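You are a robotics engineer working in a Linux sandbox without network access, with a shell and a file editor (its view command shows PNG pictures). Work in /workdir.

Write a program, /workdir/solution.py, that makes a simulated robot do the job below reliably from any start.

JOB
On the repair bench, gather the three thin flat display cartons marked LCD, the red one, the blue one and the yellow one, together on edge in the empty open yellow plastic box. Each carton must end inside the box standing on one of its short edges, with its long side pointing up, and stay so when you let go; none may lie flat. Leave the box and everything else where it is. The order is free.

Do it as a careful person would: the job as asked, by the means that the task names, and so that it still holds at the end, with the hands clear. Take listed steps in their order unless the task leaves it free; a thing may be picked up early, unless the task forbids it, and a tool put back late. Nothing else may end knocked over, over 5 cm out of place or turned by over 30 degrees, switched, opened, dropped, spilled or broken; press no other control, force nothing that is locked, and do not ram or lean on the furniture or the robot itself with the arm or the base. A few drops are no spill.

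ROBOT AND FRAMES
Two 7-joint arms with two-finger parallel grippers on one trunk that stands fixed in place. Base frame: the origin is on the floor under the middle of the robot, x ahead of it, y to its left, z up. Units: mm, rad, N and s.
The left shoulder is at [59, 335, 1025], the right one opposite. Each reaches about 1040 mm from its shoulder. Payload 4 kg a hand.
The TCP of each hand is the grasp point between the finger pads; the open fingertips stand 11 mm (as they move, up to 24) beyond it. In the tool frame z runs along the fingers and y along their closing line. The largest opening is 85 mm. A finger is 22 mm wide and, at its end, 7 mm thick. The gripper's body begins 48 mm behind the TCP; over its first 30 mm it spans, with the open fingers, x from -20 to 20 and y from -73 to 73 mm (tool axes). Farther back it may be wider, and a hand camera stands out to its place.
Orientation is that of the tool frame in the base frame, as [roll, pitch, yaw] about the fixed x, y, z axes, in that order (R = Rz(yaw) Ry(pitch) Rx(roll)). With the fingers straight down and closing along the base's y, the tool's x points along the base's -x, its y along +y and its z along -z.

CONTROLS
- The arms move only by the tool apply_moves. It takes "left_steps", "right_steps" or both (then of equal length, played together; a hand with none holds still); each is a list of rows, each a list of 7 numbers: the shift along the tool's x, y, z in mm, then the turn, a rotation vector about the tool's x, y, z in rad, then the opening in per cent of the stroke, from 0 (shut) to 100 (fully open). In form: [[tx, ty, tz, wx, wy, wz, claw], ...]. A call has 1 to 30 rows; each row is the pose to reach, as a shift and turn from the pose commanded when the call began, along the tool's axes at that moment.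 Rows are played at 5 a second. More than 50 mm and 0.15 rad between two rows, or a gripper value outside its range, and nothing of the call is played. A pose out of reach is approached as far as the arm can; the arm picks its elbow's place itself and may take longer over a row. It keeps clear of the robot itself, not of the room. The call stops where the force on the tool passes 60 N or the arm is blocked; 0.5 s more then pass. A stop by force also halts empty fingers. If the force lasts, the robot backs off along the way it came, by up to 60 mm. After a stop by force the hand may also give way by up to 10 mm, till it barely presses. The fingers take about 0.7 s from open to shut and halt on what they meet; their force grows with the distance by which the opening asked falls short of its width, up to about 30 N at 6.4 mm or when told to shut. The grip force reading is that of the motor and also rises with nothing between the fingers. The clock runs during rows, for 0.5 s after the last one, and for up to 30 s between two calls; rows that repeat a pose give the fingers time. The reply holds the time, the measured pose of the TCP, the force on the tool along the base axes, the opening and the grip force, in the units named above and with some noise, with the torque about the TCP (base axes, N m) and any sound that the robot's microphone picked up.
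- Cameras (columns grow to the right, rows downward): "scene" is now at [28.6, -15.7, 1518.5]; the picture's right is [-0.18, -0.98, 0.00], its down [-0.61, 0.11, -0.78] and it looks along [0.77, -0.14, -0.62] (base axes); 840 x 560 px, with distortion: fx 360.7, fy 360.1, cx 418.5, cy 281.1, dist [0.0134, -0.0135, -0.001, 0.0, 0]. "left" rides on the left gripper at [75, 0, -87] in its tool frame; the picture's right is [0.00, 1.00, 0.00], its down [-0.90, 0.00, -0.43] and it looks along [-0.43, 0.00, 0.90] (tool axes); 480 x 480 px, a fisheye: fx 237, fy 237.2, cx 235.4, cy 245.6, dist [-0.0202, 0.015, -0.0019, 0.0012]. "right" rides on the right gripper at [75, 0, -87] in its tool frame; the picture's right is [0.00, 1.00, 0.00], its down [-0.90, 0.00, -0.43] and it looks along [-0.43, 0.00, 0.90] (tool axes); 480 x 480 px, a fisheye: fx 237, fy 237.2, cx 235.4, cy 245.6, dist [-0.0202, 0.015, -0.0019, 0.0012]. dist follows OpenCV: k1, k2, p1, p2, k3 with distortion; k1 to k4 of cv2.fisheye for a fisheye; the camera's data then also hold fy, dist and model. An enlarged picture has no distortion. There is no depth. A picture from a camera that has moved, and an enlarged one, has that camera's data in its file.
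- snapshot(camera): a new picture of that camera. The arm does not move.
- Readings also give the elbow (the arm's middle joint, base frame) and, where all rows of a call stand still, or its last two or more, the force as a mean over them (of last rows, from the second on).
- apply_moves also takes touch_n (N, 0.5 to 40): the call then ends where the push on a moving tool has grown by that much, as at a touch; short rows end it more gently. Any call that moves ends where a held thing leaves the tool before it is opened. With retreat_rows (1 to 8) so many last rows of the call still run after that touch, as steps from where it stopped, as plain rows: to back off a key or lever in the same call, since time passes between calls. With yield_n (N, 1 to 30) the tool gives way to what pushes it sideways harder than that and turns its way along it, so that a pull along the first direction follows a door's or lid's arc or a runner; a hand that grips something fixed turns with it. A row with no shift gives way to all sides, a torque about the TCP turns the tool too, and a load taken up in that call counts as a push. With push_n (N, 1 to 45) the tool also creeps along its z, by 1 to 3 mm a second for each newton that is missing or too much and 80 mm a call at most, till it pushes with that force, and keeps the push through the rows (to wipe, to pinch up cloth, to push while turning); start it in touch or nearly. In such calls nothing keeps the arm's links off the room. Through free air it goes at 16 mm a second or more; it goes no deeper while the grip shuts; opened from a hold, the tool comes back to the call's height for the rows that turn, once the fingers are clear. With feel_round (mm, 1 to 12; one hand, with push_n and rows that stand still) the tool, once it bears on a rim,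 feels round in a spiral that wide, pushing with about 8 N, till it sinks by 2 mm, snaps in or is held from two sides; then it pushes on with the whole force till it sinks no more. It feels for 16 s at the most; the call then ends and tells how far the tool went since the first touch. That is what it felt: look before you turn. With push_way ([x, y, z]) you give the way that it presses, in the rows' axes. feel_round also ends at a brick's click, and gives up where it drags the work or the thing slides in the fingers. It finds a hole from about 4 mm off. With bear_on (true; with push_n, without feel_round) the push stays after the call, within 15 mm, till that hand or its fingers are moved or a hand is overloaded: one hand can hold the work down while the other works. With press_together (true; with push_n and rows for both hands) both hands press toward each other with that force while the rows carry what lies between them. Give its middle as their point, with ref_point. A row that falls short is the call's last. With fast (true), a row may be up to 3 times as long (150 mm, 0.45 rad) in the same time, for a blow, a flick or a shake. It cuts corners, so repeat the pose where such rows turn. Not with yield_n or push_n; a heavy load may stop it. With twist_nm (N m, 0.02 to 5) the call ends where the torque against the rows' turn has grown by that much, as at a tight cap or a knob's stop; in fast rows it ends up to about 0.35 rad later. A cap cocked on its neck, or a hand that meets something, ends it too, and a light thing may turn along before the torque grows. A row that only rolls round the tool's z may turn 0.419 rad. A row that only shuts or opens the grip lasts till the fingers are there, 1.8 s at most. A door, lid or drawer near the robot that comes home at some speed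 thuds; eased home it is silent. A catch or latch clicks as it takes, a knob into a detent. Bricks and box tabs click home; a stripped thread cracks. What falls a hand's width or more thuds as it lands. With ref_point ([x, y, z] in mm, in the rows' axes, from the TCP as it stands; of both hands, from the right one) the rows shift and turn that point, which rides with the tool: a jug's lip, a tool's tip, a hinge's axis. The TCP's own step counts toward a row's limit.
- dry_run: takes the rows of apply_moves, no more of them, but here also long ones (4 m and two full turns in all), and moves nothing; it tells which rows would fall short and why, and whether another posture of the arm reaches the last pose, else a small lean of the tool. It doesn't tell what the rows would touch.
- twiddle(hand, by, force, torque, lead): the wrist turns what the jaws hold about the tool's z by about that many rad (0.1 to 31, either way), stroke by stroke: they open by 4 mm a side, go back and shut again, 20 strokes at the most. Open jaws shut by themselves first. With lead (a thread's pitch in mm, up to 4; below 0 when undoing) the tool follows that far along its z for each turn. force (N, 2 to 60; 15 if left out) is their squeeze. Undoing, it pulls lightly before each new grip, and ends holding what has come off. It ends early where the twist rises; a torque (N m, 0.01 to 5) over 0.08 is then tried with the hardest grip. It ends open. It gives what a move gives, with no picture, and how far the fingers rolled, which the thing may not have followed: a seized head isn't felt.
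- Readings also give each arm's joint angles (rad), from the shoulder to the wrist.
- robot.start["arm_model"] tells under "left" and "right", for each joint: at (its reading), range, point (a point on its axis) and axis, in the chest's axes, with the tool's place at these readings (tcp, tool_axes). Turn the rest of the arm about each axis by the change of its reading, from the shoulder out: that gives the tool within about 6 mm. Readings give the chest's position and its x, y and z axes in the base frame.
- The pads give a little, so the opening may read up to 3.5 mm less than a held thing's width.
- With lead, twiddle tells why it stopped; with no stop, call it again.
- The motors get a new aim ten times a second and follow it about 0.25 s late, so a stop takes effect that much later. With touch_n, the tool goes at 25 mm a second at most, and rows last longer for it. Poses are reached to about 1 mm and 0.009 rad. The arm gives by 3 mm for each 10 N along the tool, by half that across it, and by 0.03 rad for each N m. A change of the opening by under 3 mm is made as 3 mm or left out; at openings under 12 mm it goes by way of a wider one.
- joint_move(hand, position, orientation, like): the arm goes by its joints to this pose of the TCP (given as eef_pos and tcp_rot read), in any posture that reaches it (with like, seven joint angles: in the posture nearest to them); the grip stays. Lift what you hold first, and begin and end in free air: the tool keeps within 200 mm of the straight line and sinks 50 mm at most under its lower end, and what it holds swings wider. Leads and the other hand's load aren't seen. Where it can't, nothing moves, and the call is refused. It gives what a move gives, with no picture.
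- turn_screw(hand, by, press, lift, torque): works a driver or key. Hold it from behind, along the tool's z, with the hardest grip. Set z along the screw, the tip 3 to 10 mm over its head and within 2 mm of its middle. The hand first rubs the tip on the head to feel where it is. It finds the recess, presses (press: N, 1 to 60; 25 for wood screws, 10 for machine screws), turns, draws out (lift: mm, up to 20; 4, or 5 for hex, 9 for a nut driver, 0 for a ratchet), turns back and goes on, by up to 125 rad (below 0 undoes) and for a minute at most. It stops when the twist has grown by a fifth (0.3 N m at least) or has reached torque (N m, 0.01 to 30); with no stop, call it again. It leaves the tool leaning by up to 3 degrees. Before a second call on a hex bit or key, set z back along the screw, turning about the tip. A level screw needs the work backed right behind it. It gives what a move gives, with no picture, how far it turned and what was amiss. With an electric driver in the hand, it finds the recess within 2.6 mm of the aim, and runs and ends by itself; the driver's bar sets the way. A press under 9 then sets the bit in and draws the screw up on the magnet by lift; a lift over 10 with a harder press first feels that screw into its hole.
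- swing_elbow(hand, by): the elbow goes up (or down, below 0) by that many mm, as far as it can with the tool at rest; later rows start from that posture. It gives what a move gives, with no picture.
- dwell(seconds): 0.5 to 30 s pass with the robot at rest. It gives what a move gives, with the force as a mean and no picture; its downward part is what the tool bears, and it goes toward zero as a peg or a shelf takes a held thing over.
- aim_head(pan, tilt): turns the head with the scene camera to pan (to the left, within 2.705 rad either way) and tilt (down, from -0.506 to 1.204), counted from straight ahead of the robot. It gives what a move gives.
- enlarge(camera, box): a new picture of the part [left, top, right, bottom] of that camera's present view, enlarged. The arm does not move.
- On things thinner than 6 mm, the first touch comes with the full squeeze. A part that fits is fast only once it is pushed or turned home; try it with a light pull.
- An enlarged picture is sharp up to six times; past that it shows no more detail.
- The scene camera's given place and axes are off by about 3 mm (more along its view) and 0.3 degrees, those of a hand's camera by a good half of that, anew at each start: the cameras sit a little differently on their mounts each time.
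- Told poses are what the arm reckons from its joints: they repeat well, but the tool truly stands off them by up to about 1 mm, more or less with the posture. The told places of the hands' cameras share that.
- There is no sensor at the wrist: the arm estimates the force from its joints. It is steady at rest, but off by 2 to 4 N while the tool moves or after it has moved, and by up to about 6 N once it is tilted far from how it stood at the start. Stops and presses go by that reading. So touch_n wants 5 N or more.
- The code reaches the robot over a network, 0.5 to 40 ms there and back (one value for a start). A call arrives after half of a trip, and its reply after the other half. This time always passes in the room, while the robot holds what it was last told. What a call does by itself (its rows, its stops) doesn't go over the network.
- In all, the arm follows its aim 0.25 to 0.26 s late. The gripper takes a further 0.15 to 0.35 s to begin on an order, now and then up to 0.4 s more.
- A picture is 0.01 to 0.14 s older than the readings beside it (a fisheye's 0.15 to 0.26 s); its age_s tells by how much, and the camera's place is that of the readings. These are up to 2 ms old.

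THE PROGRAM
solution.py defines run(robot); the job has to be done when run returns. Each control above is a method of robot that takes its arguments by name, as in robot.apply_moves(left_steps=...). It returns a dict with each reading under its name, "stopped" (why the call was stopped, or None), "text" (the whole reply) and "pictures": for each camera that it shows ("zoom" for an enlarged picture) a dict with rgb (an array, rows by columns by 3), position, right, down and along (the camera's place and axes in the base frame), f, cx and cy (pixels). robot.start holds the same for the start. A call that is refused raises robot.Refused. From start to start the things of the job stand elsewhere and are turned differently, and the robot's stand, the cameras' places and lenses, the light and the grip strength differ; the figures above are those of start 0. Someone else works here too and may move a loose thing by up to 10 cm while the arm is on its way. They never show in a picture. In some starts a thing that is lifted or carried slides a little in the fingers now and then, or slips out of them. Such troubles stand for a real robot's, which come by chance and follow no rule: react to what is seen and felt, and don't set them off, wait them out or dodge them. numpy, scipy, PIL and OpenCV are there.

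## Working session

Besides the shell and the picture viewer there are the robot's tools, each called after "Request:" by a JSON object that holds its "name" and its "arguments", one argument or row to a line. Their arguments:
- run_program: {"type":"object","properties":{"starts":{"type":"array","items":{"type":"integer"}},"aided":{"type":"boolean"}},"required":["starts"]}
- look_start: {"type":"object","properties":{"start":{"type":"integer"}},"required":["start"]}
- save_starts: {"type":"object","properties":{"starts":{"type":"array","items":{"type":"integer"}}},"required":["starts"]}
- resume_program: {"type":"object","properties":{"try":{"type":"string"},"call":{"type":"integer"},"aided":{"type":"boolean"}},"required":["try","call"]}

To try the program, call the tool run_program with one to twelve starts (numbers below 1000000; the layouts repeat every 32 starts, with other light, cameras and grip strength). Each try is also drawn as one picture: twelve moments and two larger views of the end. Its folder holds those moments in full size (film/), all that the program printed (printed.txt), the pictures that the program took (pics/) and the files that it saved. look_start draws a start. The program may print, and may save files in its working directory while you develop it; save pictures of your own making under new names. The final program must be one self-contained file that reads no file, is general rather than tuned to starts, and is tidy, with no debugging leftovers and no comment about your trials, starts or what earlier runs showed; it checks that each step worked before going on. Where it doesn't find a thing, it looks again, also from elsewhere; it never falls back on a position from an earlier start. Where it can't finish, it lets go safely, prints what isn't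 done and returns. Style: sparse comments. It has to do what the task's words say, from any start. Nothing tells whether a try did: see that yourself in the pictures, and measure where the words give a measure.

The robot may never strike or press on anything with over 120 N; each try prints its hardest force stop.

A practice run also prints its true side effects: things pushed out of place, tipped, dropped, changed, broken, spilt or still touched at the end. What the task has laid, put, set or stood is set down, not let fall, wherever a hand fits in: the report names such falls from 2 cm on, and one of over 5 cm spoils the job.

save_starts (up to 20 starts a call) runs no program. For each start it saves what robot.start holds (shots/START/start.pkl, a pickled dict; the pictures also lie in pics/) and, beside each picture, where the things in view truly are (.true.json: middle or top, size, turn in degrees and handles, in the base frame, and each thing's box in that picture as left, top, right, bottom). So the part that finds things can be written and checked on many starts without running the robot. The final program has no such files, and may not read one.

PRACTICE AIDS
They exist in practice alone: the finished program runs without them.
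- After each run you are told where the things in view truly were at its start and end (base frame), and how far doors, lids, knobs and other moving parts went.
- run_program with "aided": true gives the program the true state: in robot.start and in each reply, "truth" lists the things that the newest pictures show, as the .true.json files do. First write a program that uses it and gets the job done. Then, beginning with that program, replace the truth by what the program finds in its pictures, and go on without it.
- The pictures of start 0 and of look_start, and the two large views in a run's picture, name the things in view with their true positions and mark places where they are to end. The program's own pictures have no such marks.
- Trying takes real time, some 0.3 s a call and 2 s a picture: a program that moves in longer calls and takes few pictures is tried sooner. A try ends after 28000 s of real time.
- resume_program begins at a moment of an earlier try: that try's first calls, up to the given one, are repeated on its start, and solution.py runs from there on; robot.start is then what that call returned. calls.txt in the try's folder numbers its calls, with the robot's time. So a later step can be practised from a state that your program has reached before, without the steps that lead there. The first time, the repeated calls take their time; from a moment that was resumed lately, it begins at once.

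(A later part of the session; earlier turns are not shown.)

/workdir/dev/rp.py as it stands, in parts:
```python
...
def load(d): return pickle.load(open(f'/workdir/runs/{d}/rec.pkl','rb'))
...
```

Request:
{"name": "run_program", "arguments": {
  "starts": [24,25,26,27,28,29,30,31,101,202,307,397]
}}

```text
start 24: the program ran to its end; ended at 295 s after 206 calls; force stops 0; side effects: none; picture: runs/018_start24/film.png
truly, at the start (base frame, mm): display carton middle [780.0, 200.0, 812.0], turned -90.0 degrees; dead cell box top [815.0, 17.0, 804.0], turned 36.0 degrees; display carton middle [813.0, -255.0, 812.0], turned 180.0 degrees; display carton middle [783.0, 364.0, 812.0], turned -38.0 degrees
truly, at the end (base frame, mm): display carton middle [826.0, 27.0, 889.0], turned 28.0 degrees; dead cell box top [815.0, 17.0, 804.0], turned 36.0 degrees; display carton middle [838.0, -39.0, 889.0], turned -152.0 degrees; display carton middle [785.0, 71.0, 889.0], turned 28.0 degrees
truly, parts that move: tool drawer slides from 0 (shut) to 340 (open) mm: 0 at the start, 0 to 0 on the way, 0 at the end; left cupboard door turns from 0 (shut) to 100 (open) degrees: 0 at the start, 0 to 0 on the way, 0 at the end; display drawer slides from 0 (shut) to 340 (open) mm: 0 at the start, 0 to 0 on the way, 0 at the end
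All three cartons stand in the box.

start 25: the program ran to its end; ended at 293 s after 194 calls; force stops 0; side effects: none; picture: runs/018_start25/film.png
truly, at the start (base frame, mm): display carton middle [768.0, 184.0, 812.0], turned -111.0 degrees; dead cell box top [822.0, -29.0, 804.0], turned 8.0 degrees; display carton middle [873.0, -265.0, 812.0], turned 139.0 degrees; display carton middle [897.0, 442.0, 812.0], turned 158.0 degrees
truly, at the end (base frame, mm): display carton middle [835.0, -27.0, 889.0], turned -173.0 degrees; dead cell box top [822.0, -29.0, 804.0], turned 8.0 degrees; display carton middle [816.0, -94.0, 889.0], turned -173.0 degrees; display carton middle [799.0, 35.0, 889.0], turned -173.0 degrees
truly, parts that move: left cupboard door turns from 0 (shut) to 100 (open) degrees: 0 at the start, 0 to 0 on the way, 0 at the end; tool drawer slides from 0 (shut) to 340 (open) mm: 0 at the start, 0 to 0 on the way, 0 at the end; multimeter dial turns from 0 (shut) to 60 (open) degrees: 0 at the start, 0 to 0 on the way, 0 at the end; display drawer slides from 0 (shut) to 340 (open) mm: 0 at the start, 0 to 0 on the way, 0 at the end
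All three cartons stand in the box.

start 26: the program ran to its end; ended at 332 s after 231 calls; force stops 0; side effects: none; picture: runs/018_start26/film.png
truly, at the start (base frame, mm): display carton middle [778.0, 95.0, 812.0], turned -85.0 degrees; dead cell box top [883.0, -68.0, 804.0], turned -92.0 degrees; display carton middle [749.0, -292.0, 812.0], turned 5.0 degrees; display carton middle [775.0, 327.0, 812.0], turned 99.0 degrees
truly, at the end (base frame, mm): display carton middle [900.0, -69.0, 889.0], turned -3.0 degrees; dead cell box top [883.0, -68.0, 804.0], turned -92.0 degrees; display carton middle [849.0, -112.0, 889.0], turned -3.0 degrees; display carton middle [851.0, -23.0, 889.0], turned 180.0 degrees
truly, parts that move: tool drawer slides from 0 (shut) to 340 (open) mm: 0 at the start, 0 to 0 on the way, 0 at the end; left cupboard door turns from 0 (shut) to 100 (open) degrees: 0 at the start, 0 to 0 on the way, 0 at the end; tare key slides from 0 (shut) to 2 (open) mm: -0 at the start, -0 to -0 on the way, -0 at the end; display drawer slides from 0 (shut) to 340 (open) mm: 0 at the start, 0 to 0 on the way, 0 at the end; multimeter dial turns from 0 (shut) to 60 (open) degrees: 0 at the start, 0 to 0 on the way, 0 at the end
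All three cartons stand in the box.

start 27: the program ran to its end; ended at 442 s after 293 calls; force stops 0; side effects: none; picture: runs/018_start27/film.png
truly, at the start (base frame, mm): display carton middle [909.0, 194.0, 812.0], turned 180.0 degrees; dead cell box top [844.0, -44.0, 804.0], turned 95.0 degrees; display carton middle [806.0, -359.0, 812.0], turned 81.0 degrees; display carton middle [900.0, 432.0, 812.0], turned -151.0 degrees
truly, at the end (base frame, mm): display carton middle [865.0, -40.0, 889.0], turned -176.0 degrees; dead cell box top [844.0, -44.0, 804.0], turned 95.0 degrees; display carton middle [815.0, -92.0, 889.0], turned 3.0 degrees; display carton middle [802.0, 1.0, 889.0], turned -173.0 degrees
truly, parts that move: tool drawer slides from 0 (shut) to 340 (open) mm: 0 at the start, 0 to 0 on the way, 0 at the end; tare key slides from 0 (shut) to 2 (open) mm: -0 at the start, -0 to -0 on the way, -0 at the end; left cupboard door turns from 0 (shut) to 100 (open) degrees: 0 at the start, 0 to 0 on the way, 0 at the end; right cupboard door turns from 0 (shut) to 100 (open) degrees: 0 at the start, 0 to 0 on the way, 0 at the end; multimeter dial turns from 0 (shut) to 60 (open) degrees: 0 at the start, 0 to 0 on the way, 0 at the end; display drawer slides from 0 (shut) to 340 (open) mm: 0 at the start, 0 to 0 on the way, 0 at the end
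Looking again: the red carton has slipped out.
Looking again: the blue carton has slipped out.
All three cartons stand in the box.

start 28: the program ran to its end; ended at 281 s after 194 calls; force stops 0; side effects: none; picture: runs/018_start28/film.png
truly, at the start (base frame, mm): display carton middle [873.0, 103.0, 812.0], turned -89.0 degrees; dead cell box top [920.0, -50.0, 804.0], turned -90.0 degrees; display carton middle [833.0, -298.0, 812.0], turned -144.0 degrees; display carton middle [937.0, 295.0, 812.0], turned -44.0 degrees
truly, at the end (base frame, mm): display carton middle [935.0, -49.0, 889.0], turned 0.0 degrees; dead cell box top [920.0, -50.0, 804.0], turned -90.0 degrees; display carton middle [884.0, -92.0, 889.0], turned -180.0 degrees; display carton middle [884.0, -4.0, 889.0], turned 0.0 degrees
truly, parts that move: tool drawer slides from 0 (shut) to 340 (open) mm: 0 at the start, 0 to 0 on the way, 0 at the end; left cupboard door turns from 0 (shut) to 100 (open) degrees: 0 at the start, 0 to 0 on the way, 0 at the end; display drawer slides from 0 (shut) to 340 (open) mm: 0 at the start, 0 to 0 on the way, 0 at the end
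All three cartons stand in the box.

start 29: the program ran to its end; ended at 359 s after 238 calls; force stops 0; side effects: none; picture: runs/018_start29/film.png
truly, at the start (base frame, mm): display carton middle [830.0, 150.0, 812.0], turned -90.0 degrees; dead cell box top [813.0, -22.0, 804.0], turned -15.0 degrees; display carton middle [889.0, -294.0, 812.0], turned 151.0 degrees; display carton middle [862.0, 303.0, 812.0], turned 121.0 degrees; used-battery box middle [813.0, -22.0, 835.0], turned -15.0 degrees
truly, at the end (base frame, mm): display carton middle [822.0, -24.0, 889.0], turned 166.0 degrees; dead cell box top [813.0, -22.0, 804.0], turned -15.0 degrees; display carton middle [779.0, -82.0, 889.0], turned 166.0 degrees; display carton middle [814.0, 48.0, 889.0], turned 166.0 degrees
truly, parts that move: tool drawer slides from 0 (shut) to 340 (open) mm: 0 at the start, 0 to 0 on the way, 0 at the end; left cupboard door turns from 0 (shut) to 100 (open) degrees: 0 at the start, 0 to 0 on the way, 0 at the end; display drawer slides from 0 (shut) to 340 (open) mm: 0 at the start, 0 to 0 on the way, 0 at the end
Looking again: the red carton has slipped out.
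All three cartons stand in the box.

start 30: the program ran to its end; ended at 282 s after 192 calls; force stops 0; side effects: none; picture: runs/018_start30/film.png
truly, at the start (base frame, mm): display carton middle [830.0, 111.0, 812.0], turned 96.0 degrees; dead cell box top [818.0, -45.0, 804.0], turned -82.0 degrees; display carton middle [879.0, -298.0, 812.0], turned -92.0 degrees; display carton middle [853.0, 405.0, 812.0], turned -68.0 degrees
truly, at the end (base frame, mm): display carton middle [838.0, -42.0, 889.0], turned -173.0 degrees; dead cell box top [818.0, -45.0, 804.0], turned -82.0 degrees; display carton middle [790.0, -94.0, 889.0], turned -173.0 degrees; display carton middle [776.0, -4.0, 889.0], turned 7.0 degrees
truly, parts that move: left cupboard door turns from 0 (shut) to 100 (open) degrees: 0 at the start, 0 to 0 on the way, 0 at the end; right cupboard door turns from 0 (shut) to 100 (open) degrees: 0 at the start, 0 to 0 on the way, 0 at the end; tool drawer slides from 0 (shut) to 340 (open) mm: 0 at the start, 0 to 0 on the way, 0 at the end; multimeter dial turns from 0 (shut) to 60 (open) degrees: 0 at the start, 0 to 0 on the way, 0 at the end; display drawer slides from 0 (shut) to 340 (open) mm: 0 at the start, 0 to 0 on the way, 0 at the end
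All three cartons stand in the box.

start 31: the program ran to its end; ended at 308 s after 210 calls; force stops 0; side effects: none; picture: runs/018_start31/film.png
truly, at the start (base frame, mm): display carton middle [880.0, 150.0, 812.0], turned -90.0 degrees; display carton middle [917.0, -333.0, 812.0], turned -179.0 degrees; display carton middle [842.0, 315.0, 812.0], turned 57.0 degrees
truly, at the end (base frame, mm): display carton middle [943.0, -52.0, 889.0], turned -14.0 degrees; display carton middle [904.0, -112.0, 889.0], turned 166.0 degrees; display carton middle [938.0, 19.0, 889.0], turned -13.0 degrees
truly, parts that move: tool drawer slides from 0 (shut) to 340 (open) mm: 0 at the start, 0 to 0 on the way, 0 at the end; tare key slides from 0 (shut) to 2 (open) mm: -0 at the start, -0 to -0 on the way, -0 at the end; right cupboard door turns from 0 (shut) to 100 (open) degrees: 0 at the start, 0 to 0 on the way, 0 at the end; display drawer slides from 0 (shut) to 340 (open) mm: 0 at the start, 0 to 0 on the way, 0 at the end
All three cartons stand in the box.

start 101: the program ran to its end; ended at 367 s after 240 calls; force stops 0; side effects: none; picture: runs/018_start101/film.png
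truly, at the start (base frame, mm): display carton middle [940.0, 80.0, 812.0], turned -86.0 degrees; dead cell box top [866.0, -120.0, 804.0], turned 72.0 degrees; display carton middle [923.0, -349.0, 812.0], turned 49.0 degrees; display carton middle [816.0, 321.0, 812.0], turned 149.0 degrees
truly, at the end (base frame, mm): display carton middle [879.0, -126.0, 889.0], turned -17.0 degrees; dead cell box top [866.0, -120.0, 804.0], turned 72.0 degrees; display carton middle [816.0, -153.0, 889.0], turned -18.0 degrees; display carton middle [845.0, -67.0, 889.0], turned 162.0 degrees
truly, parts that move: tool drawer slides from 0 (shut) to 340 (open) mm: 0 at the start, 0 to 0 on the way, 0 at the end; left cupboard door turns from 0 (shut) to 100 (open) degrees: 0 at the start, 0 to 0 on the way, 0 at the end; display drawer slides from 0 (shut) to 340 (open) mm: 0 at the start, 0 to 0 on the way, 0 at the end; multimeter dial turns from 0 (shut) to 60 (open) degrees: 0 at the start, 0 to 0 on the way, 0 at the end
Looking again: the yellow carton has slipped out.
All three cartons stand in the box.

start 202: the program ran to its end; ended at 291 s after 202 calls; force stops 0; side effects: none; picture: runs/018_start202/film.png
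truly, at the start (base frame, mm): display carton middle [870.0, 158.0, 812.0], turned -97.0 degrees; dead cell box top [803.0, -75.0, 804.0], turned -101.0 degrees; display carton middle [830.0, -366.0, 812.0], turned -12.0 degrees; display carton middle [833.0, 320.0, 812.0], turned -27.0 degrees; used-battery box middle [803.0, -75.0, 835.0], turned -101.0 degrees
truly, at the end (base frame, mm): display carton middle [824.0, -77.0, 889.0], turned 170.0 degrees; dead cell box top [803.0, -75.0, 804.0], turned -101.0 degrees; display carton middle [757.0, -112.0, 889.0], turned -10.0 degrees; display carton middle [778.0, -22.0, 889.0], turned -10.0 degrees
truly, parts that move: tool drawer slides from 0 (shut) to 340 (open) mm: 0 at the start, 0 to 0 on the way, 0 at the end; tare key slides from 0 (shut) to 2 (open) mm: -0 at the start, -0 to -0 on the way, -0 at the end; left cupboard door turns from 0 (shut) to 100 (open) degrees: 0 at the start, 0 to 0 on the way, 0 at the end; display drawer slides from 0 (shut) to 340 (open) mm: 0 at the start, 0 to 0 on the way, 0 at the end
All three cartons stand in the box.

start 307: the program ran to its end; ended at 357 s after 233 calls; force stops 0; side effects: none; picture: runs/018_start307/film.png
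truly, at the start (base frame, mm): display carton middle [885.0, 246.0, 812.0], turned -87.0 degrees; dead cell box top [820.0, -52.0, 804.0], turned -158.0 degrees; display carton middle [853.0, -435.0, 812.0], turned -117.0 degrees; display carton middle [834.0, 392.0, 812.0], turned -64.0 degrees
truly, at the end (base frame, mm): display carton middle [828.0, -49.0, 889.0], turned 18.0 degrees; dead cell box top [820.0, -52.0, 804.0], turned -158.0 degrees; display carton middle [831.0, -119.0, 889.0], turned -159.0 degrees; display carton middle [781.0, 1.0, 889.0], turned 21.0 degrees
truly, parts that move: tool drawer slides from 0 (shut) to 340 (open) mm: 0 at the start, 0 to 0 on the way, 0 at the end; multimeter dial turns from 0 (shut) to 60 (open) degrees: 0 at the start, 0 to 0 on the way, 0 at the end; display drawer slides from 0 (shut) to 340 (open) mm: 0 at the start, 0 to 0 on the way, 0 at the end; tare key slides from 0 (shut) to 2 (open) mm: -0 at the start, -0 to -0 on the way, -0 at the end; right cupboard door turns from 0 (shut) to 100 (open) degrees: 0 at the start, 0 to 0 on the way, 0 at the end; left cupboard door turns from 0 (shut) to 100 (open) degrees: 0 at the start, 0 to 0 on the way, 0 at the end
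Looking again: the red carton has slipped out.
All three cartons stand in the box.

start 397: the program ran to its end; ended at 348 s after 235 calls; force stops 0; side effects: none; picture: runs/018_start397/film.png
truly, at the start (base frame, mm): display carton middle [955.0, 201.0, 812.0], turned 175.0 degrees; display carton middle [946.0, -306.0, 812.0], turned -8.0 degrees; display carton middle [816.0, 406.0, 812.0], turned 38.0 degrees
truly, at the end (base frame, mm): display carton middle [904.0, -70.0, 889.0], turned 155.0 degrees; display carton middle [896.0, -134.0, 889.0], turned -21.0 degrees; display carton middle [910.0, -5.0, 889.0], turned -21.0 degrees
truly, parts that move: left cupboard door turns from 0 (shut) to 100 (open) degrees: 0 at the start, 0 to 0 on the way, 0 at the end; tool drawer slides from 0 (shut) to 340 (open) mm: 0 at the start, 0 to 0 on the way, 0 at the end; display drawer slides from 0 (shut) to 340 (open) mm: 0 at the start, 0 to 0 on the way, 0 at the end
All three cartons stand in the box.
```

```bash
cd /workdir; python3 - <<'E'
import numpy as np, cv2, glob
D={24:((815,17,36),[(826,27,28),(838,-39,-152),(785,71,28)]),25:((822,-29,8),[(835,-27,-173),(816,-94,-173),(799,35,-173)]),
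26:((883,-68,-92),[(900,-69,-3),(849,-112,-3),(851,-23,180)]),27:((844,-44,95),[(865,-40,-176),(815,-92,3),(802,1,-173)]),
28:((920,-50,-90),[(935,-49,0),(884,-92,180),(884,-4,0)]),29:((813,-22,-15),[(822,-24,166),(779,-82,166),(814,48,166)]),
30:((818,-45,-82),[(838,-42,-173),(790,-94,-173),(776,-4,7)]),101:((866,-120,72),[(879,-126,-17),(816,-153,-18),(845,-67,162)]),
202:((803,-75,-101),[(824,-77,170),(757,-112,-10),(778,-22,-10)]),307:((820,-52,-158),[(828,-49,18),(831,-119,-159),(781,1,21)]),
397:((903,-69,162),[(904,-70,155),(896,-134,-21),(910,-5,-21)])}
R=lambda a:np.array([[np.cos(a),-np.sin(a)],[np.sin(a),np.cos(a)]])
for s,(b,cs) in D.items():
    m=[]
    for c in cs:
        P=np.array([[i*43,j*12] for i in(-1,1) for j in(-1,1)])@R(np.radians(c[2])).T+c[:2]
        L=(P-b[:2])@R(np.radians(b[2]));m.append(round(float((np.array([77,97])-np.abs(L)).min())))
    print(s,'gap to the inner walls, mm',m)
ims=[]
for s in (24,25,26,27,28,29,30,31,101,202,307,397):
    im=cv2.imread(f'runs/018_start{s}/film.png');print(s,sorted(glob.glob(f'runs/018_start{s}/film/*'))[-3:]) if s==24 else 0
    f=sorted(glob.glob(f'runs/018_start{s}/pics/*left*.png')+glob.glob(f'runs/018_start{s}/pics/*zoom*.png'))
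    t=cv2.resize(cv2.imread(f[-4]),(400,400));cv2.putText(t,str(s),(8,30),0,1,(255,255,255),2);ims.append(t)
cv2.imwrite('/tmp/a.png',np.vstack([np.hstack(ims[i:i+4]) for i in (0,4,8)]))
E
ls runs/018_start24/pics | tail -8
```

```text
24 gap to the inner walls, mm [18, 18, 18]
25 gap to the inner walls, mm [21, 19, 18]
26 gap to the inner walls, mm [37, 19, 20]
27 gap to the inner walls, mm [33, 18, 15]
28 gap to the inner walls, mm [39, 18, 18]
29 gap to the inner walls, mm [25, 16, 16]
30 gap to the inner walls, mm [34, 19, 18]
101 gap to the inner walls, mm [40, 17, 18]
202 gap to the inner walls, mm [33, 16, 17]
307 gap to the inner walls, mm [25, 18, 17]
397 gap to the inner walls, mm [32, 19, 20]
24 ['runs/018_start24/film/09_217s.png', 'runs/018_start24/film/10_258s.png', 'runs/018_start24/film/11_295s.png']
236_zoom.json
236_zoom.png
237_zoom.json
237_zoom.png
238_zoom.json
238_zoom.png
239_zoom.json
239_zoom.png
```

View /tmp/a.png

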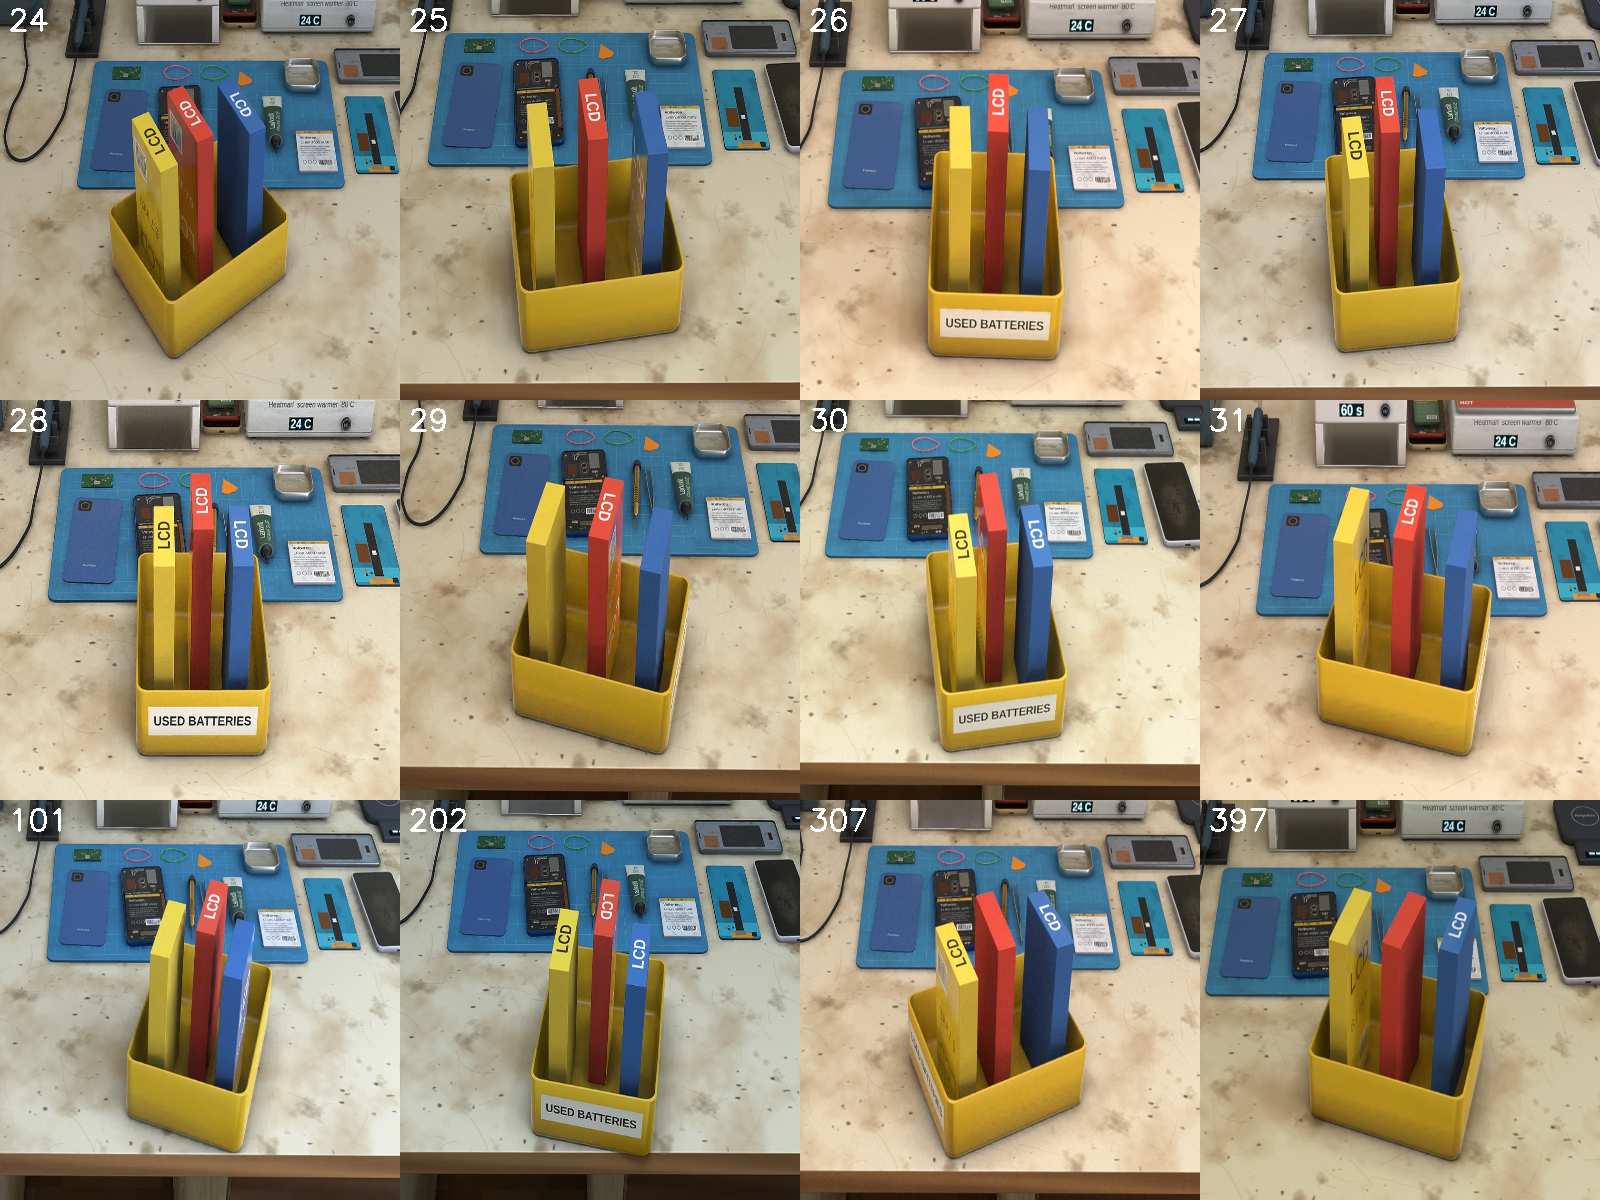

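View /workdir/runs/018_start27/film.png

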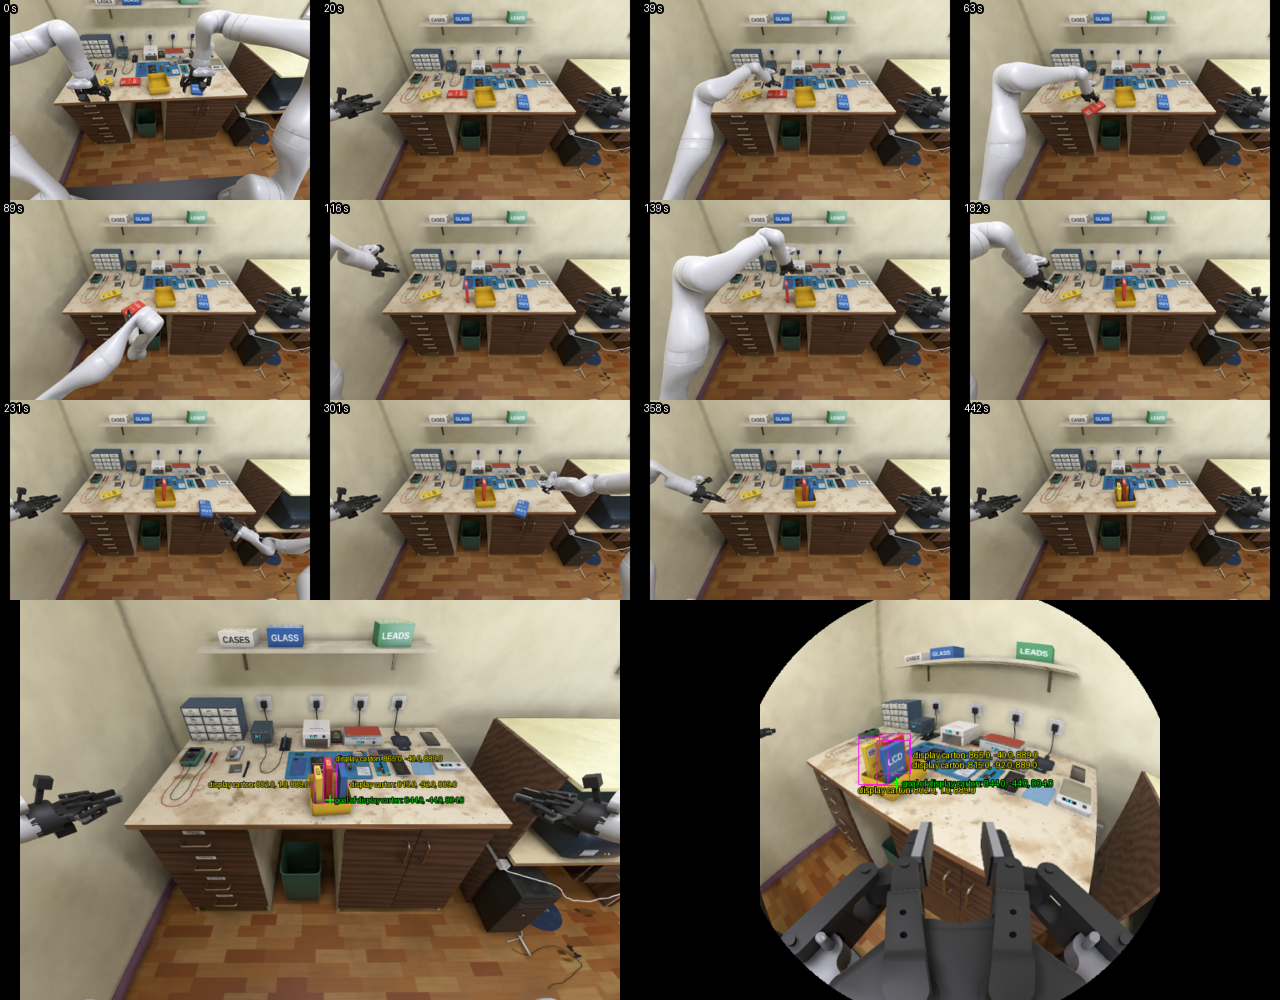

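Request:
{"name": "run_program", "arguments": {
  "starts": [1000,1103,1206,1309,1412,1515,1618,1721,1824,1927,2030,2133]
}}

```text
start 1000: the program ran to its end; ended at 683 s after 404 calls; force stops 0; side effects: none; picture: runs/019_start1000/film.png
truly, at the start (base frame, mm): display carton middle [806.0, 173.0, 812.0], turned -87.0 degrees; dead cell box top [834.0, -68.0, 804.0], turned -23.0 degrees; display carton middle [882.0, -401.0, 812.0], turned -128.0 degrees; display carton middle [872.0, 343.0, 812.0], turned 84.0 degrees
truly, at the end (base frame, mm): display carton middle [166.0, 124.0, 58.0], turned -125.0 degrees; dead cell box top [834.0, -68.0, 804.0], turned -23.0 degrees; display carton middle [821.0, -131.0, 889.0], turned 152.0 degrees; display carton middle [865.0, -14.0, 889.0], turned -17.0 degrees
truly, parts that move: tool drawer slides from 0 (shut) to 340 (open) mm: 0 at the start, 0 to 0 on the way, 0 at the end; tare key slides from 0 (shut) to 2 (open) mm: -0 at the start, -0 to -0 on the way, -0 at the end; right cupboard door turns from 0 (shut) to 100 (open) degrees: 0 at the start, 0 to 0 on the way, 0 at the end; left cupboard door turns from 0 (shut) to 100 (open) degrees: 0 at the start, 0 to 0 on the way, 0 at the end; display drawer slides from 0 (shut) to 340 (open) mm: 0 at the start, 0 to 0 on the way, 0 at the end
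Looking again: the red carton has slipped out.
Looking again: the blue carton has slipped out.
Not seen standing in the box: red.

start 1103: the program ran to its end; ended at 282 s after 195 calls; force stops 0; side effects: none; picture: runs/019_start1103/film.png
truly, at the start (base frame, mm): display carton middle [730.0, 136.0, 812.0], turned -10.0 degrees; dead cell box top [816.0, -84.0, 804.0], turned -100.0 degrees; display carton middle [773.0, -347.0, 812.0], turned -83.0 degrees; display carton middle [731.0, 381.0, 812.0], turned -9.0 degrees; used-battery box middle [816.0, -84.0, 835.0], turned -100.0 degrees
truly, at the end (base frame, mm): display carton middle [834.0, -89.0, 889.0], turned -11.0 degrees; dead cell box top [816.0, -84.0, 804.0], turned -100.0 degrees; display carton middle [774.0, -125.0, 889.0], turned -11.0 degrees; display carton middle [789.0, -36.0, 889.0], turned -10.0 degrees
truly, parts that move: tool drawer slides from 0 (shut) to 340 (open) mm: 0 at the start, 0 to 0 on the way, 0 at the end; left cupboard door turns from 0 (shut) to 100 (open) degrees: 0 at the start, 0 to 0 on the way, 0 at the end; display drawer slides from 0 (shut) to 340 (open) mm: 0 at the start, 0 to 0 on the way, 0 at the end; multimeter dial turns from 0 (shut) to 60 (open) degrees: 0 at the start, 0 to 0 on the way, 0 at the end
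All three cartons stand in the box.

start 1206: the program ran to its end; ended at 303 s after 203 calls; force stops 0; side effects: none; picture: runs/019_start1206/film.png
truly, at the start (base frame, mm): display carton middle [914.0, 188.0, 812.0], turned 180.0 degrees; dead cell box top [902.0, -29.0, 804.0], turned 85.0 degrees; display carton middle [924.0, -276.0, 812.0], turned 129.0 degrees; display carton middle [882.0, 419.0, 812.0], turned -71.0 degrees; used-battery box middle [902.0, -29.0, 835.0], turned 85.0 degrees
truly, at the end (base frame, mm): display carton middle [920.0, -28.0, 889.0], turned 177.0 degrees; dead cell box top [902.0, -29.0, 804.0], turned 85.0 degrees; display carton middle [863.0, -72.0, 889.0], turned 176.0 degrees; display carton middle [870.0, 20.0, 889.0], turned -3.0 degrees
truly, parts that move: tool drawer slides from 0 (shut) to 340 (open) mm: 0 at the start, 0 to 0 on the way, 0 at the end; left cupboard door turns from 0 (shut) to 100 (open) degrees: 0 at the start, 0 to 0 on the way, 0 at the end; multimeter dial turns from 0 (shut) to 60 (open) degrees: 0 at the start, 0 to 0 on the way, 0 at the end; display drawer slides from 0 (shut) to 340 (open) mm: 0 at the start, 0 to 0 on the way, 0 at the end
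All three cartons stand in the box.

start 1309: the program ran to its end; ended at 337 s after 231 calls; force stops 0; side effects: none; picture: runs/019_start1309/film.png
truly, at the start (base frame, mm): display carton middle [830.0, 150.0, 812.0], turned -90.0 degrees; dead cell box top [813.0, -22.0, 804.0], turned -14.0 degrees; display carton middle [889.0, -294.0, 812.0], turned 151.0 degrees; display carton middle [862.0, 303.0, 812.0], turned 121.0 degrees
truly, at the end (base frame, mm): display carton middle [824.0, -24.0, 889.0], turned 166.0 degrees; dead cell box top [813.0, -22.0, 804.0], turned -14.0 degrees; display carton middle [781.0, -80.0, 889.0], turned 166.0 degrees; display carton middle [817.0, 45.0, 889.0], turned 166.0 degrees
truly, parts that move: tool drawer slides from 0 (shut) to 340 (open) mm: 0 at the start, 0 to 0 on the way, 0 at the end; left cupboard door turns from 0 (shut) to 100 (open) degrees: 0 at the start, 0 to 0 on the way, 0 at the end; display drawer slides from 0 (shut) to 340 (open) mm: 0 at the start, 0 to 0 on the way, 0 at the end
Looking again: the red carton has slipped out.
All three cartons stand in the box.

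start 1412: the program ran to its end; ended at 283 s after 203 calls; force stops 0; side effects: none; picture: runs/019_start1412/film.png
truly, at the start (base frame, mm): display carton middle [862.0, 158.0, 812.0], turned 1.0 degrees; dead cell box top [844.0, -48.0, 804.0], turned -76.0 degrees; display carton middle [809.0, -324.0, 812.0], turned -155.0 degrees; display carton middle [861.0, 382.0, 812.0], turned 59.0 degrees
truly, at the end (base frame, mm): display carton middle [860.0, -46.0, 889.0], turned 15.0 degrees; dead cell box top [844.0, -48.0, 804.0], turned -76.0 degrees; display carton middle [823.0, -101.0, 889.0], turned -166.0 degrees; display carton middle [798.0, -14.0, 889.0], turned 14.0 degrees
truly, parts that move: tool drawer slides from 0 (shut) to 340 (open) mm: 0 at the start, 0 to 0 on the way, 0 at the end; tare key slides from 0 (shut) to 2 (open) mm: -0 at the start, -0 to -0 on the way, -0 at the end; right cupboard door turns from 0 (shut) to 100 (open) degrees: 0 at the start, 0 to 0 on the way, 0 at the end; left cupboard door turns from 0 (shut) to 100 (open) degrees: 0 at the start, 0 to 0 on the way, 0 at the end; multimeter dial turns from 0 (shut) to 60 (open) degrees: 0 at the start, 0 to 0 on the way, 0 at the end; display drawer slides from 0 (shut) to 340 (open) mm: 0 at the start, 0 to 0 on the way, 0 at the end
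All three cartons stand in the box.

start 1515: the program ran to its end; ended at 298 s after 211 calls; force stops 0; side effects: none; picture: runs/019_start1515/film.png
truly, at the start (base frame, mm): display carton middle [722.0, 153.0, 812.0], turned 50.0 degrees; dead cell box top [745.0, -46.0, 804.0], turned 98.0 degrees; display carton middle [842.0, -317.0, 812.0], turned 56.0 degrees; display carton middle [774.0, 408.0, 812.0], turned -139.0 degrees; used-battery box middle [745.0, -46.0, 835.0], turned 98.0 degrees
truly, at the end (base frame, mm): display carton middle [765.0, -42.0, 889.0], turned 7.0 degrees; dead cell box top [745.0, -46.0, 804.0], turned 98.0 degrees; display carton middle [716.0, -96.0, 889.0], turned 7.0 degrees; display carton middle [704.0, -6.0, 889.0], turned -173.0 degrees
truly, parts that move: tool drawer slides from 0 (shut) to 340 (open) mm: 0 at the start, 0 to 0 on the way, 0 at the end; tare key slides from 0 (shut) to 2 (open) mm: -0 at the start, -0 to -0 on the way, -0 at the end; right cupboard door turns from 0 (shut) to 100 (open) degrees: 0 at the start, 0 to 0 on the way, 0 at the end; left cupboard door turns from 0 (shut) to 100 (open) degrees: 0 at the start, 0 to 0 on the way, 0 at the end; multimeter dial turns from 0 (shut) to 60 (open) degrees: 0 at the start, 0 to 0 on the way, 0 at the end; display drawer slides from 0 (shut) to 340 (open) mm: 0 at the start, 0 to 0 on the way, 0 at the end
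All three cartons stand in the box.

start 1618: the program ran to its end; ended at 369 s after 255 calls; force stops 0; side effects: none; picture: runs/019_start1618/film.png
truly, at the start (base frame, mm): display carton middle [761.0, 122.0, 812.0], turned 48.0 degrees; dead cell box top [807.0, -89.0, 804.0], turned -177.0 degrees; display carton middle [807.0, -390.0, 812.0], turned -27.0 degrees; display carton middle [718.0, 366.0, 812.0], turned -20.0 degrees
truly, at the end (base frame, mm): display carton middle [814.0, -86.0, 889.0], turned 3.0 degrees; dead cell box top [807.0, -89.0, 804.0], turned -177.0 degrees; display carton middle [791.0, -152.0, 889.0], turned 3.0 degrees; display carton middle [786.0, -24.0, 889.0], turned 0.0 degrees
truly, parts that move: tool drawer slides from 0 (shut) to 340 (open) mm: 0 at the start, 0 to 0 on the way, 0 at the end; tare key slides from 0 (shut) to 2 (open) mm: -0 at the start, -0 to -0 on the way, -0 at the end; left cupboard door turns from 0 (shut) to 100 (open) degrees: 0 at the start, 0 to 0 on the way, 0 at the end; right cupboard door turns from 0 (shut) to 100 (open) degrees: 0 at the start, 0 to 0 on the way, 0 at the end; display drawer slides from 0 (shut) to 340 (open) mm: 0 at the start, 0 to 0 on the way, 0 at the end; multimeter dial turns from 0 (shut) to 60 (open) degrees: 0 at the start, 0 to 0 on the way, 0 at the end
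Looking again: the red carton has slipped out.
All three cartons stand in the box.

start 1721: the program ran to its end; ended at 474 s after 306 calls; force stops 0; side effects: none; picture: runs/019_start1721/film.png
truly, at the start (base frame, mm): display carton middle [768.0, 184.0, 812.0], turned -111.0 degrees; dead cell box top [822.0, -29.0, 804.0], turned 8.0 degrees; display carton middle [873.0, -265.0, 812.0], turned 139.0 degrees; display carton middle [897.0, 442.0, 812.0], turned 158.0 degrees
truly, at the end (base frame, mm): display carton middle [828.0, -30.0, 889.0], turned -173.0 degrees; dead cell box top [822.0, -29.0, 804.0], turned 8.0 degrees; display carton middle [818.0, -97.0, 889.0], turned -173.0 degrees; display carton middle [800.0, 28.0, 889.0], turned -180.0 degrees
truly, parts that move: tool drawer slides from 0 (shut) to 340 (open) mm: 0 at the start, 0 to 0 on the way, 0 at the end; left cupboard door turns from 0 (shut) to 100 (open) degrees: 0 at the start, 0 to 0 on the way, 0 at the end; multimeter dial turns from 0 (shut) to 60 (open) degrees: 0 at the start, 0 to 0 on the way, 0 at the end; display drawer slides from 0 (shut) to 340 (open) mm: 0 at the start, 0 to 0 on the way, 0 at the end
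Looking again: the yellow carton has slipped out.
Looking again: the yellow carton has slipped out.
All three cartons stand in the box.

start 1824: the program ran to its end; ended at 291 s after 200 calls; force stops 0; side effects: none; picture: runs/019_start1824/film.png
truly, at the start (base frame, mm): display carton middle [827.0, 148.0, 812.0], turned -111.0 degrees; dead cell box top [854.0, -45.0, 804.0], turned 71.0 degrees; display carton middle [904.0, -350.0, 812.0], turned 66.0 degrees; display carton middle [886.0, 446.0, 812.0], turned -19.0 degrees; used-battery box middle [854.0, -45.0, 835.0], turned 71.0 degrees
truly, at the end (base frame, mm): display carton middle [866.0, -49.0, 889.0], turned 163.0 degrees; dead cell box top [854.0, -45.0, 804.0], turned 71.0 degrees; display carton middle [805.0, -77.0, 889.0], turned -18.0 degrees; display carton middle [832.0, 9.0, 889.0], turned -18.0 degrees
truly, parts that move: left cupboard door turns from 0 (shut) to 100 (open) degrees: 0 at the start, 0 to 0 on the way, 0 at the end; tare key slides from 0 (shut) to 2 (open) mm: -0 at the start, -0 to -0 on the way, -0 at the end; tool drawer slides from 0 (shut) to 340 (open) mm: 0 at the start, 0 to 0 on the way, 0 at the end; multimeter dial turns from 0 (shut) to 60 (open) degrees: 0 at the start, 0 to 0 on the way, 0 at the end; display drawer slides from 0 (shut) to 340 (open) mm: 0 at the start, 0 to 0 on the way, 0 at the end
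All three cartons stand in the box.

start 1927: the program ran to its end; ended at 341 s after 233 calls; force stops 0; side effects: none; picture: runs/019_start1927/film.png
truly, at the start (base frame, mm): display carton middle [898.0, 178.0, 812.0], turned -81.0 degrees; dead cell box top [833.0, -60.0, 804.0], turned -82.0 degrees; display carton middle [886.0, -333.0, 812.0], turned 170.0 degrees; display carton middle [799.0, 342.0, 812.0], turned 24.0 degrees
truly, at the end (base frame, mm): display carton middle [855.0, -56.0, 889.0], turned 7.0 degrees; dead cell box top [833.0, -60.0, 804.0], turned -82.0 degrees; display carton middle [802.0, -109.0, 889.0], turned -173.0 degrees; display carton middle [792.0, -18.0, 889.0], turned 7.0 degrees
truly, parts that move: tool drawer slides from 0 (shut) to 340 (open) mm: 0 at the start, 0 to 0 on the way, 0 at the end; left cupboard door turns from 0 (shut) to 100 (open) degrees: 0 at the start, 0 to 0 on the way, 0 at the end; display drawer slides from 0 (shut) to 340 (open) mm: 0 at the start, 0 to 0 on the way, 0 at the end
Looking again: the red carton has slipped out.
All three cartons stand in the box.

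start 2030: the program ran to its end; ended at 309 s after 209 calls; force stops 0; side effects: none; picture: runs/019_start2030/film.png
truly, at the start (base frame, mm): display carton middle [905.0, 88.0, 812.0], turned 99.0 degrees; dead cell box top [844.0, -111.0, 804.0], turned 126.0 degrees; display carton middle [864.0, -437.0, 812.0], turned 134.0 degrees; display carton middle [850.0, 265.0, 812.0], turned 18.0 degrees
truly, at the end (base frame, mm): display carton middle [884.0, -108.0, 889.0], turned 173.0 degrees; dead cell box top [844.0, -111.0, 804.0], turned 126.0 degrees; display carton middle [825.0, -155.0, 889.0], turned 162.0 degrees; display carton middle [870.0, -58.0, 889.0], turned -18.0 degrees
truly, parts that move: tool drawer slides from 0 (shut) to 340 (open) mm: 0 at the start, 0 to 0 on the way, 0 at the end; tare key slides from 0 (shut) to 2 (open) mm: -0 at the start, -0 to -0 on the way, -0 at the end; left cupboard door turns from 0 (shut) to 100 (open) degrees: 0 at the start, 0 to 0 on the way, 0 at the end; display drawer slides from 0 (shut) to 340 (open) mm: 0 at the start, 0 to 0 on the way, 0 at the end
All three cartons stand in the box.

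start 2133: the program ran to its end; ended at 278 s after 191 calls; force stops 0; side effects: none; picture: runs/019_start2133/film.png
truly, at the start (base frame, mm): display carton middle [817.0, 160.0, 812.0], turned 82.0 degrees; dead cell box top [824.0, -55.0, 804.0], turned 1.0 degrees; display carton middle [777.0, -248.0, 812.0], turned -97.0 degrees; display carton middle [836.0, 447.0, 812.0], turned -55.0 degrees; used-battery box middle [824.0, -55.0, 835.0], turned 1.0 degrees
truly, at the end (base frame, mm): display carton middle [825.0, -54.0, 889.0], turned -7.0 degrees; dead cell box top [824.0, -55.0, 804.0], turned 1.0 degrees; display carton middle [837.0, -115.0, 889.0], turned 177.0 degrees; display carton middle [808.0, 8.0, 889.0], turned -4.0 degrees
truly, parts that move: left cupboard door turns from 0 (shut) to 100 (open) degrees: 0 at the start, 0 to 0 on the way, 0 at the end; tare key slides from 0 (shut) to 2 (open) mm: -0 at the start, -0 to -0 on the way, -0 at the end; tool drawer slides from 0 (shut) to 340 (open) mm: 0 at the start, 0 to 0 on the way, 0 at the end; multimeter dial turns from 0 (shut) to 60 (open) degrees: 0 at the start, 0 to 0 on the way, 0 at the end; display drawer slides from 0 (shut) to 340 (open) mm: 0 at the start, 0 to 0 on the way, 0 at the end
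All three cartons stand in the box.
```

```bash
cd /workdir; md5sum solution.py; ls runs/019_start1000 | head; sed -n 1,60p runs/019_start1000/calls.txt | cut -c1-150
```

```text
3f05371d4f80522b978f1d2a5ccdaf14  solution.py
calls.txt
film
film.png
pics
printed.txt
solution.py
1 2.7 s joint_move
2 5.5 s joint_move
3 6.5 s dwell
4 9.3 s joint_move
5 12.2 s joint_move
6 13.2 s dwell
7 14.4 s aim_head
8 14.4 s snapshot
9 14.4 s enlarge
10 20.6 s joint_move
11 24.8 s joint_move
12 25.8 s dwell
13 25.9 s enlarge
14 27.8 s joint_move
15 28.8 s dwell
16 28.8 s enlarge
17 32.5 s apply_moves
18 33.8 s apply_moves
19 33.8 s enlarge
20 36.8 s apply_moves
21 37.9 s dwell
22 37.9 s enlarge
23 41.0 s apply_moves
24 42.4 s apply_moves
25 43.7 s joint_move
26 44.8 s dwell
27 44.8 s enlarge
28 49.2 s joint_move
29 52.9 s joint_move
30 54.0 s dwell
31 55.9 s apply_moves
32 55.9 s enlarge
33 57.3 s apply_moves
34 61.1 s joint_move
35 64.8 s joint_move
36 65.9 s dwell
37 65.9 s enlarge
38 70.2 s joint_move
39 74.0 s joint_move
40 75.0 s dwell
41 77.0 s apply_moves
42 78.5 s apply_moves
43 81.7 s apply_moves
44 84.0 s apply_moves
45 84.1 s enlarge
46 84.1 s enlarge
47 84.2 s enlarge
48 89.0 s apply_moves
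49 93.5 s apply_moves
50 93.5 s enlarge
51 93.6 s enlarge
52 93.6 s enlarge
53 95.3 s apply_moves
54 98.5 s joint_move
55 101.7 s joint_move
56 102.7 s dwell
57 102.8 s enlarge
58 102.8 s enlarge
59 102.9 s enlarge
60 102.9 s enlarge
```

View /workdir/runs/019_start1000/film.png

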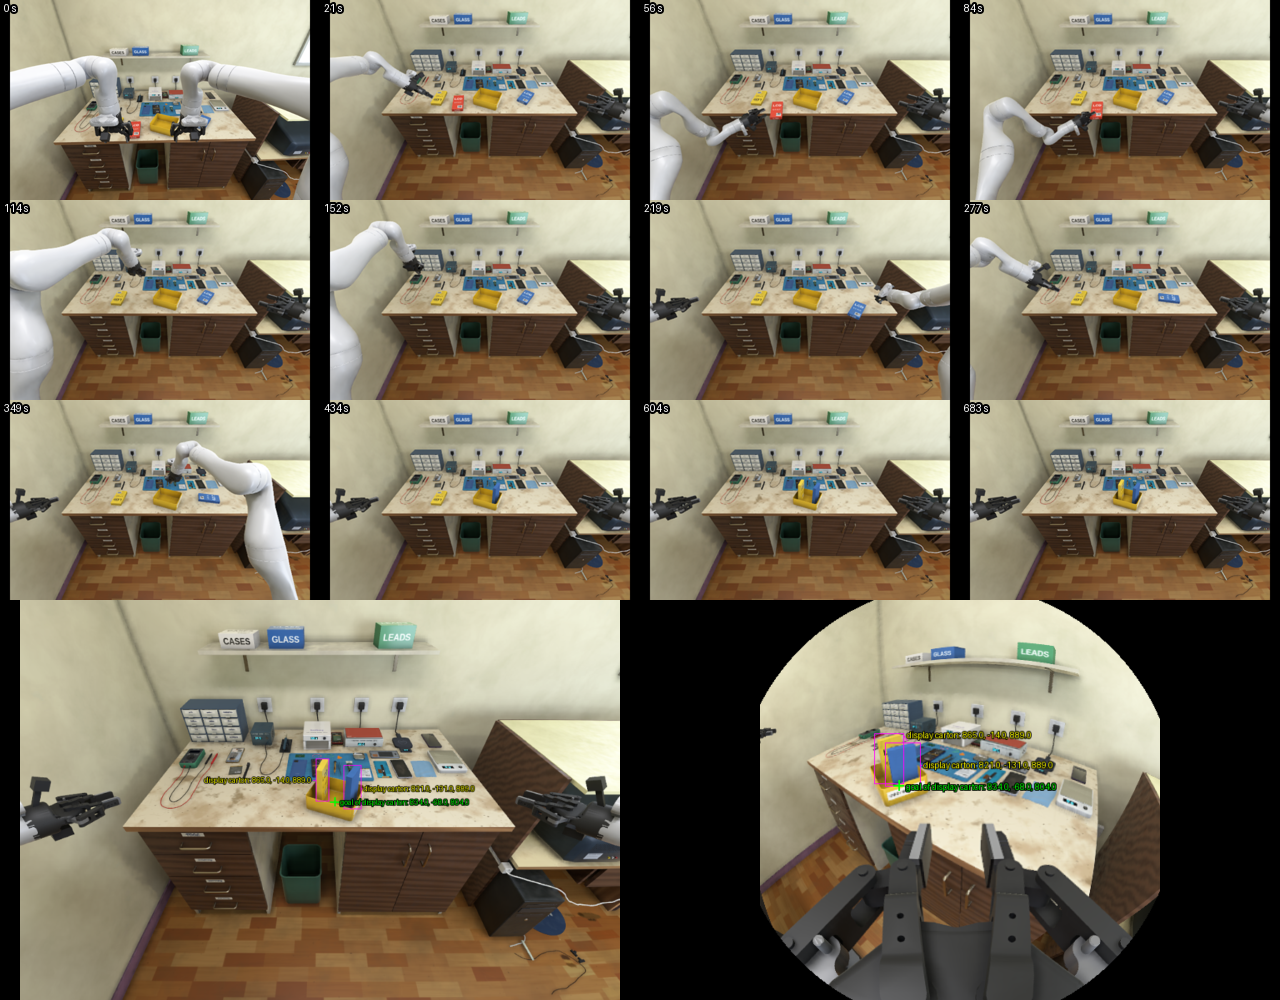

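```bash
cd /workdir/runs/019_start1000; ls pics | grep png | sed -n 20,62p | tr '\n' ' '; python3 - <<'E'
import glob,json
for f in sorted(glob.glob('pics/*zoom.json'))[:22]:
    j=json.load(open(f));print(f,[round(v) for v in j['position']],{k:j[k] for k in j if 'time' in k or 'call' in k})
E
```

```text
073_zoom.png 074_zoom.png 075_zoom.png 076_zoom.png 078_zoom.png 079_zoom.png 084_zoom.png 085_zoom.png 086_zoom.png 087_zoom.png 096_zoom.png 097_zoom.png 098_zoom.png 099_zoom.png 108_zoom.png 109_zoom.png 110_zoom.png 111_zoom.png 120_zoom.png 121_zoom.png 122_zoom.png 123_zoom.png 132_zoom.png 135_zoom.png 138_zoom.png 142_zoom.png 147_zoom.png 154_zoom.png 156_zoom.png 160_zoom.png 161_zoom.png 162_zoom.png 171_zoom.png 172_zoom.png 173_zoom.png 174_zoom.png 175_zoom.png 176_zoom.png 177_zoom.png 178_zoom.png 180_zoom.png 181_zoom.png 185_zoom.png pics/011_zoom.json [28, 0, 1514] {}
pics/017_zoom.json [784, -44, 1140] {}
pics/020_zoom.json [760, 172, 1106] {}
pics/024_zoom.json [863, 162, 985] {}
pics/028_zoom.json [865, 162, 954] {}
pics/034_zoom.json [718, 171, 1106] {}
pics/041_zoom.json [519, 274, 871] {}
pics/047_zoom.json [719, 170, 1106] {}
pics/058_zoom.json [28, 0, 1514] {}
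pics/059_zoom.json [560, 219, 811] {}
pics/060_zoom.json [463, -580, 1184] {}
pics/064_zoom.json [28, 0, 1514] {}
pics/065_zoom.json [795, 126, 1064] {}
pics/066_zoom.json [463, -580, 1184] {}
pics/072_zoom.json [28, 0, 1514] {}
pics/073_zoom.json [28, 0, 1514] {}
pics/074_zoom.json [463, 578, 1181] {}
pics/075_zoom.json [463, -580, 1184] {}
pics/076_zoom.json [28, 0, 1514] {}
pics/078_zoom.json [463, 578, 1181] {}
pics/079_zoom.json [463, -580, 1184] {}
pics/084_zoom.json [762, 120, 1223] {}
```

```bash
cd /workdir/runs/019_start1000; python3 - <<'E'
import cv2,numpy as np
ims=[cv2.imread(f'pics/{n}_zoom.png') for n in ('058','059','064','065','066')]
ims=[cv2.resize(i,(int(i.shape[1]*330/i.shape[0]),330)) for i in ims]
cv2.imwrite('/tmp/a.png',np.hstack(ims))
E
cd /workdir; cp solution.py /tmp/final_v1.py; cat > solution.py <<'E'
import numpy as np
def run(robot):
    def show(r):
        print(r["time_s"], r["left_eef_pos"], r["left_opening"], r.get("stopped"), [v for k, v in r.items() if "sound" in k],
              [(t["centre"], t.get("tilt"), t["yaw"]) for t in r.get("truth", []) if t["name"] == "display carton" and t["centre"][1] < 260 and t["centre"][1] > -200])
    show(robot.start)
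    for _ in range(3):
        show(robot.snapshot(camera="scene"))
        robot.dwell(seconds=0.5)
E
```

```text
(no output)
```

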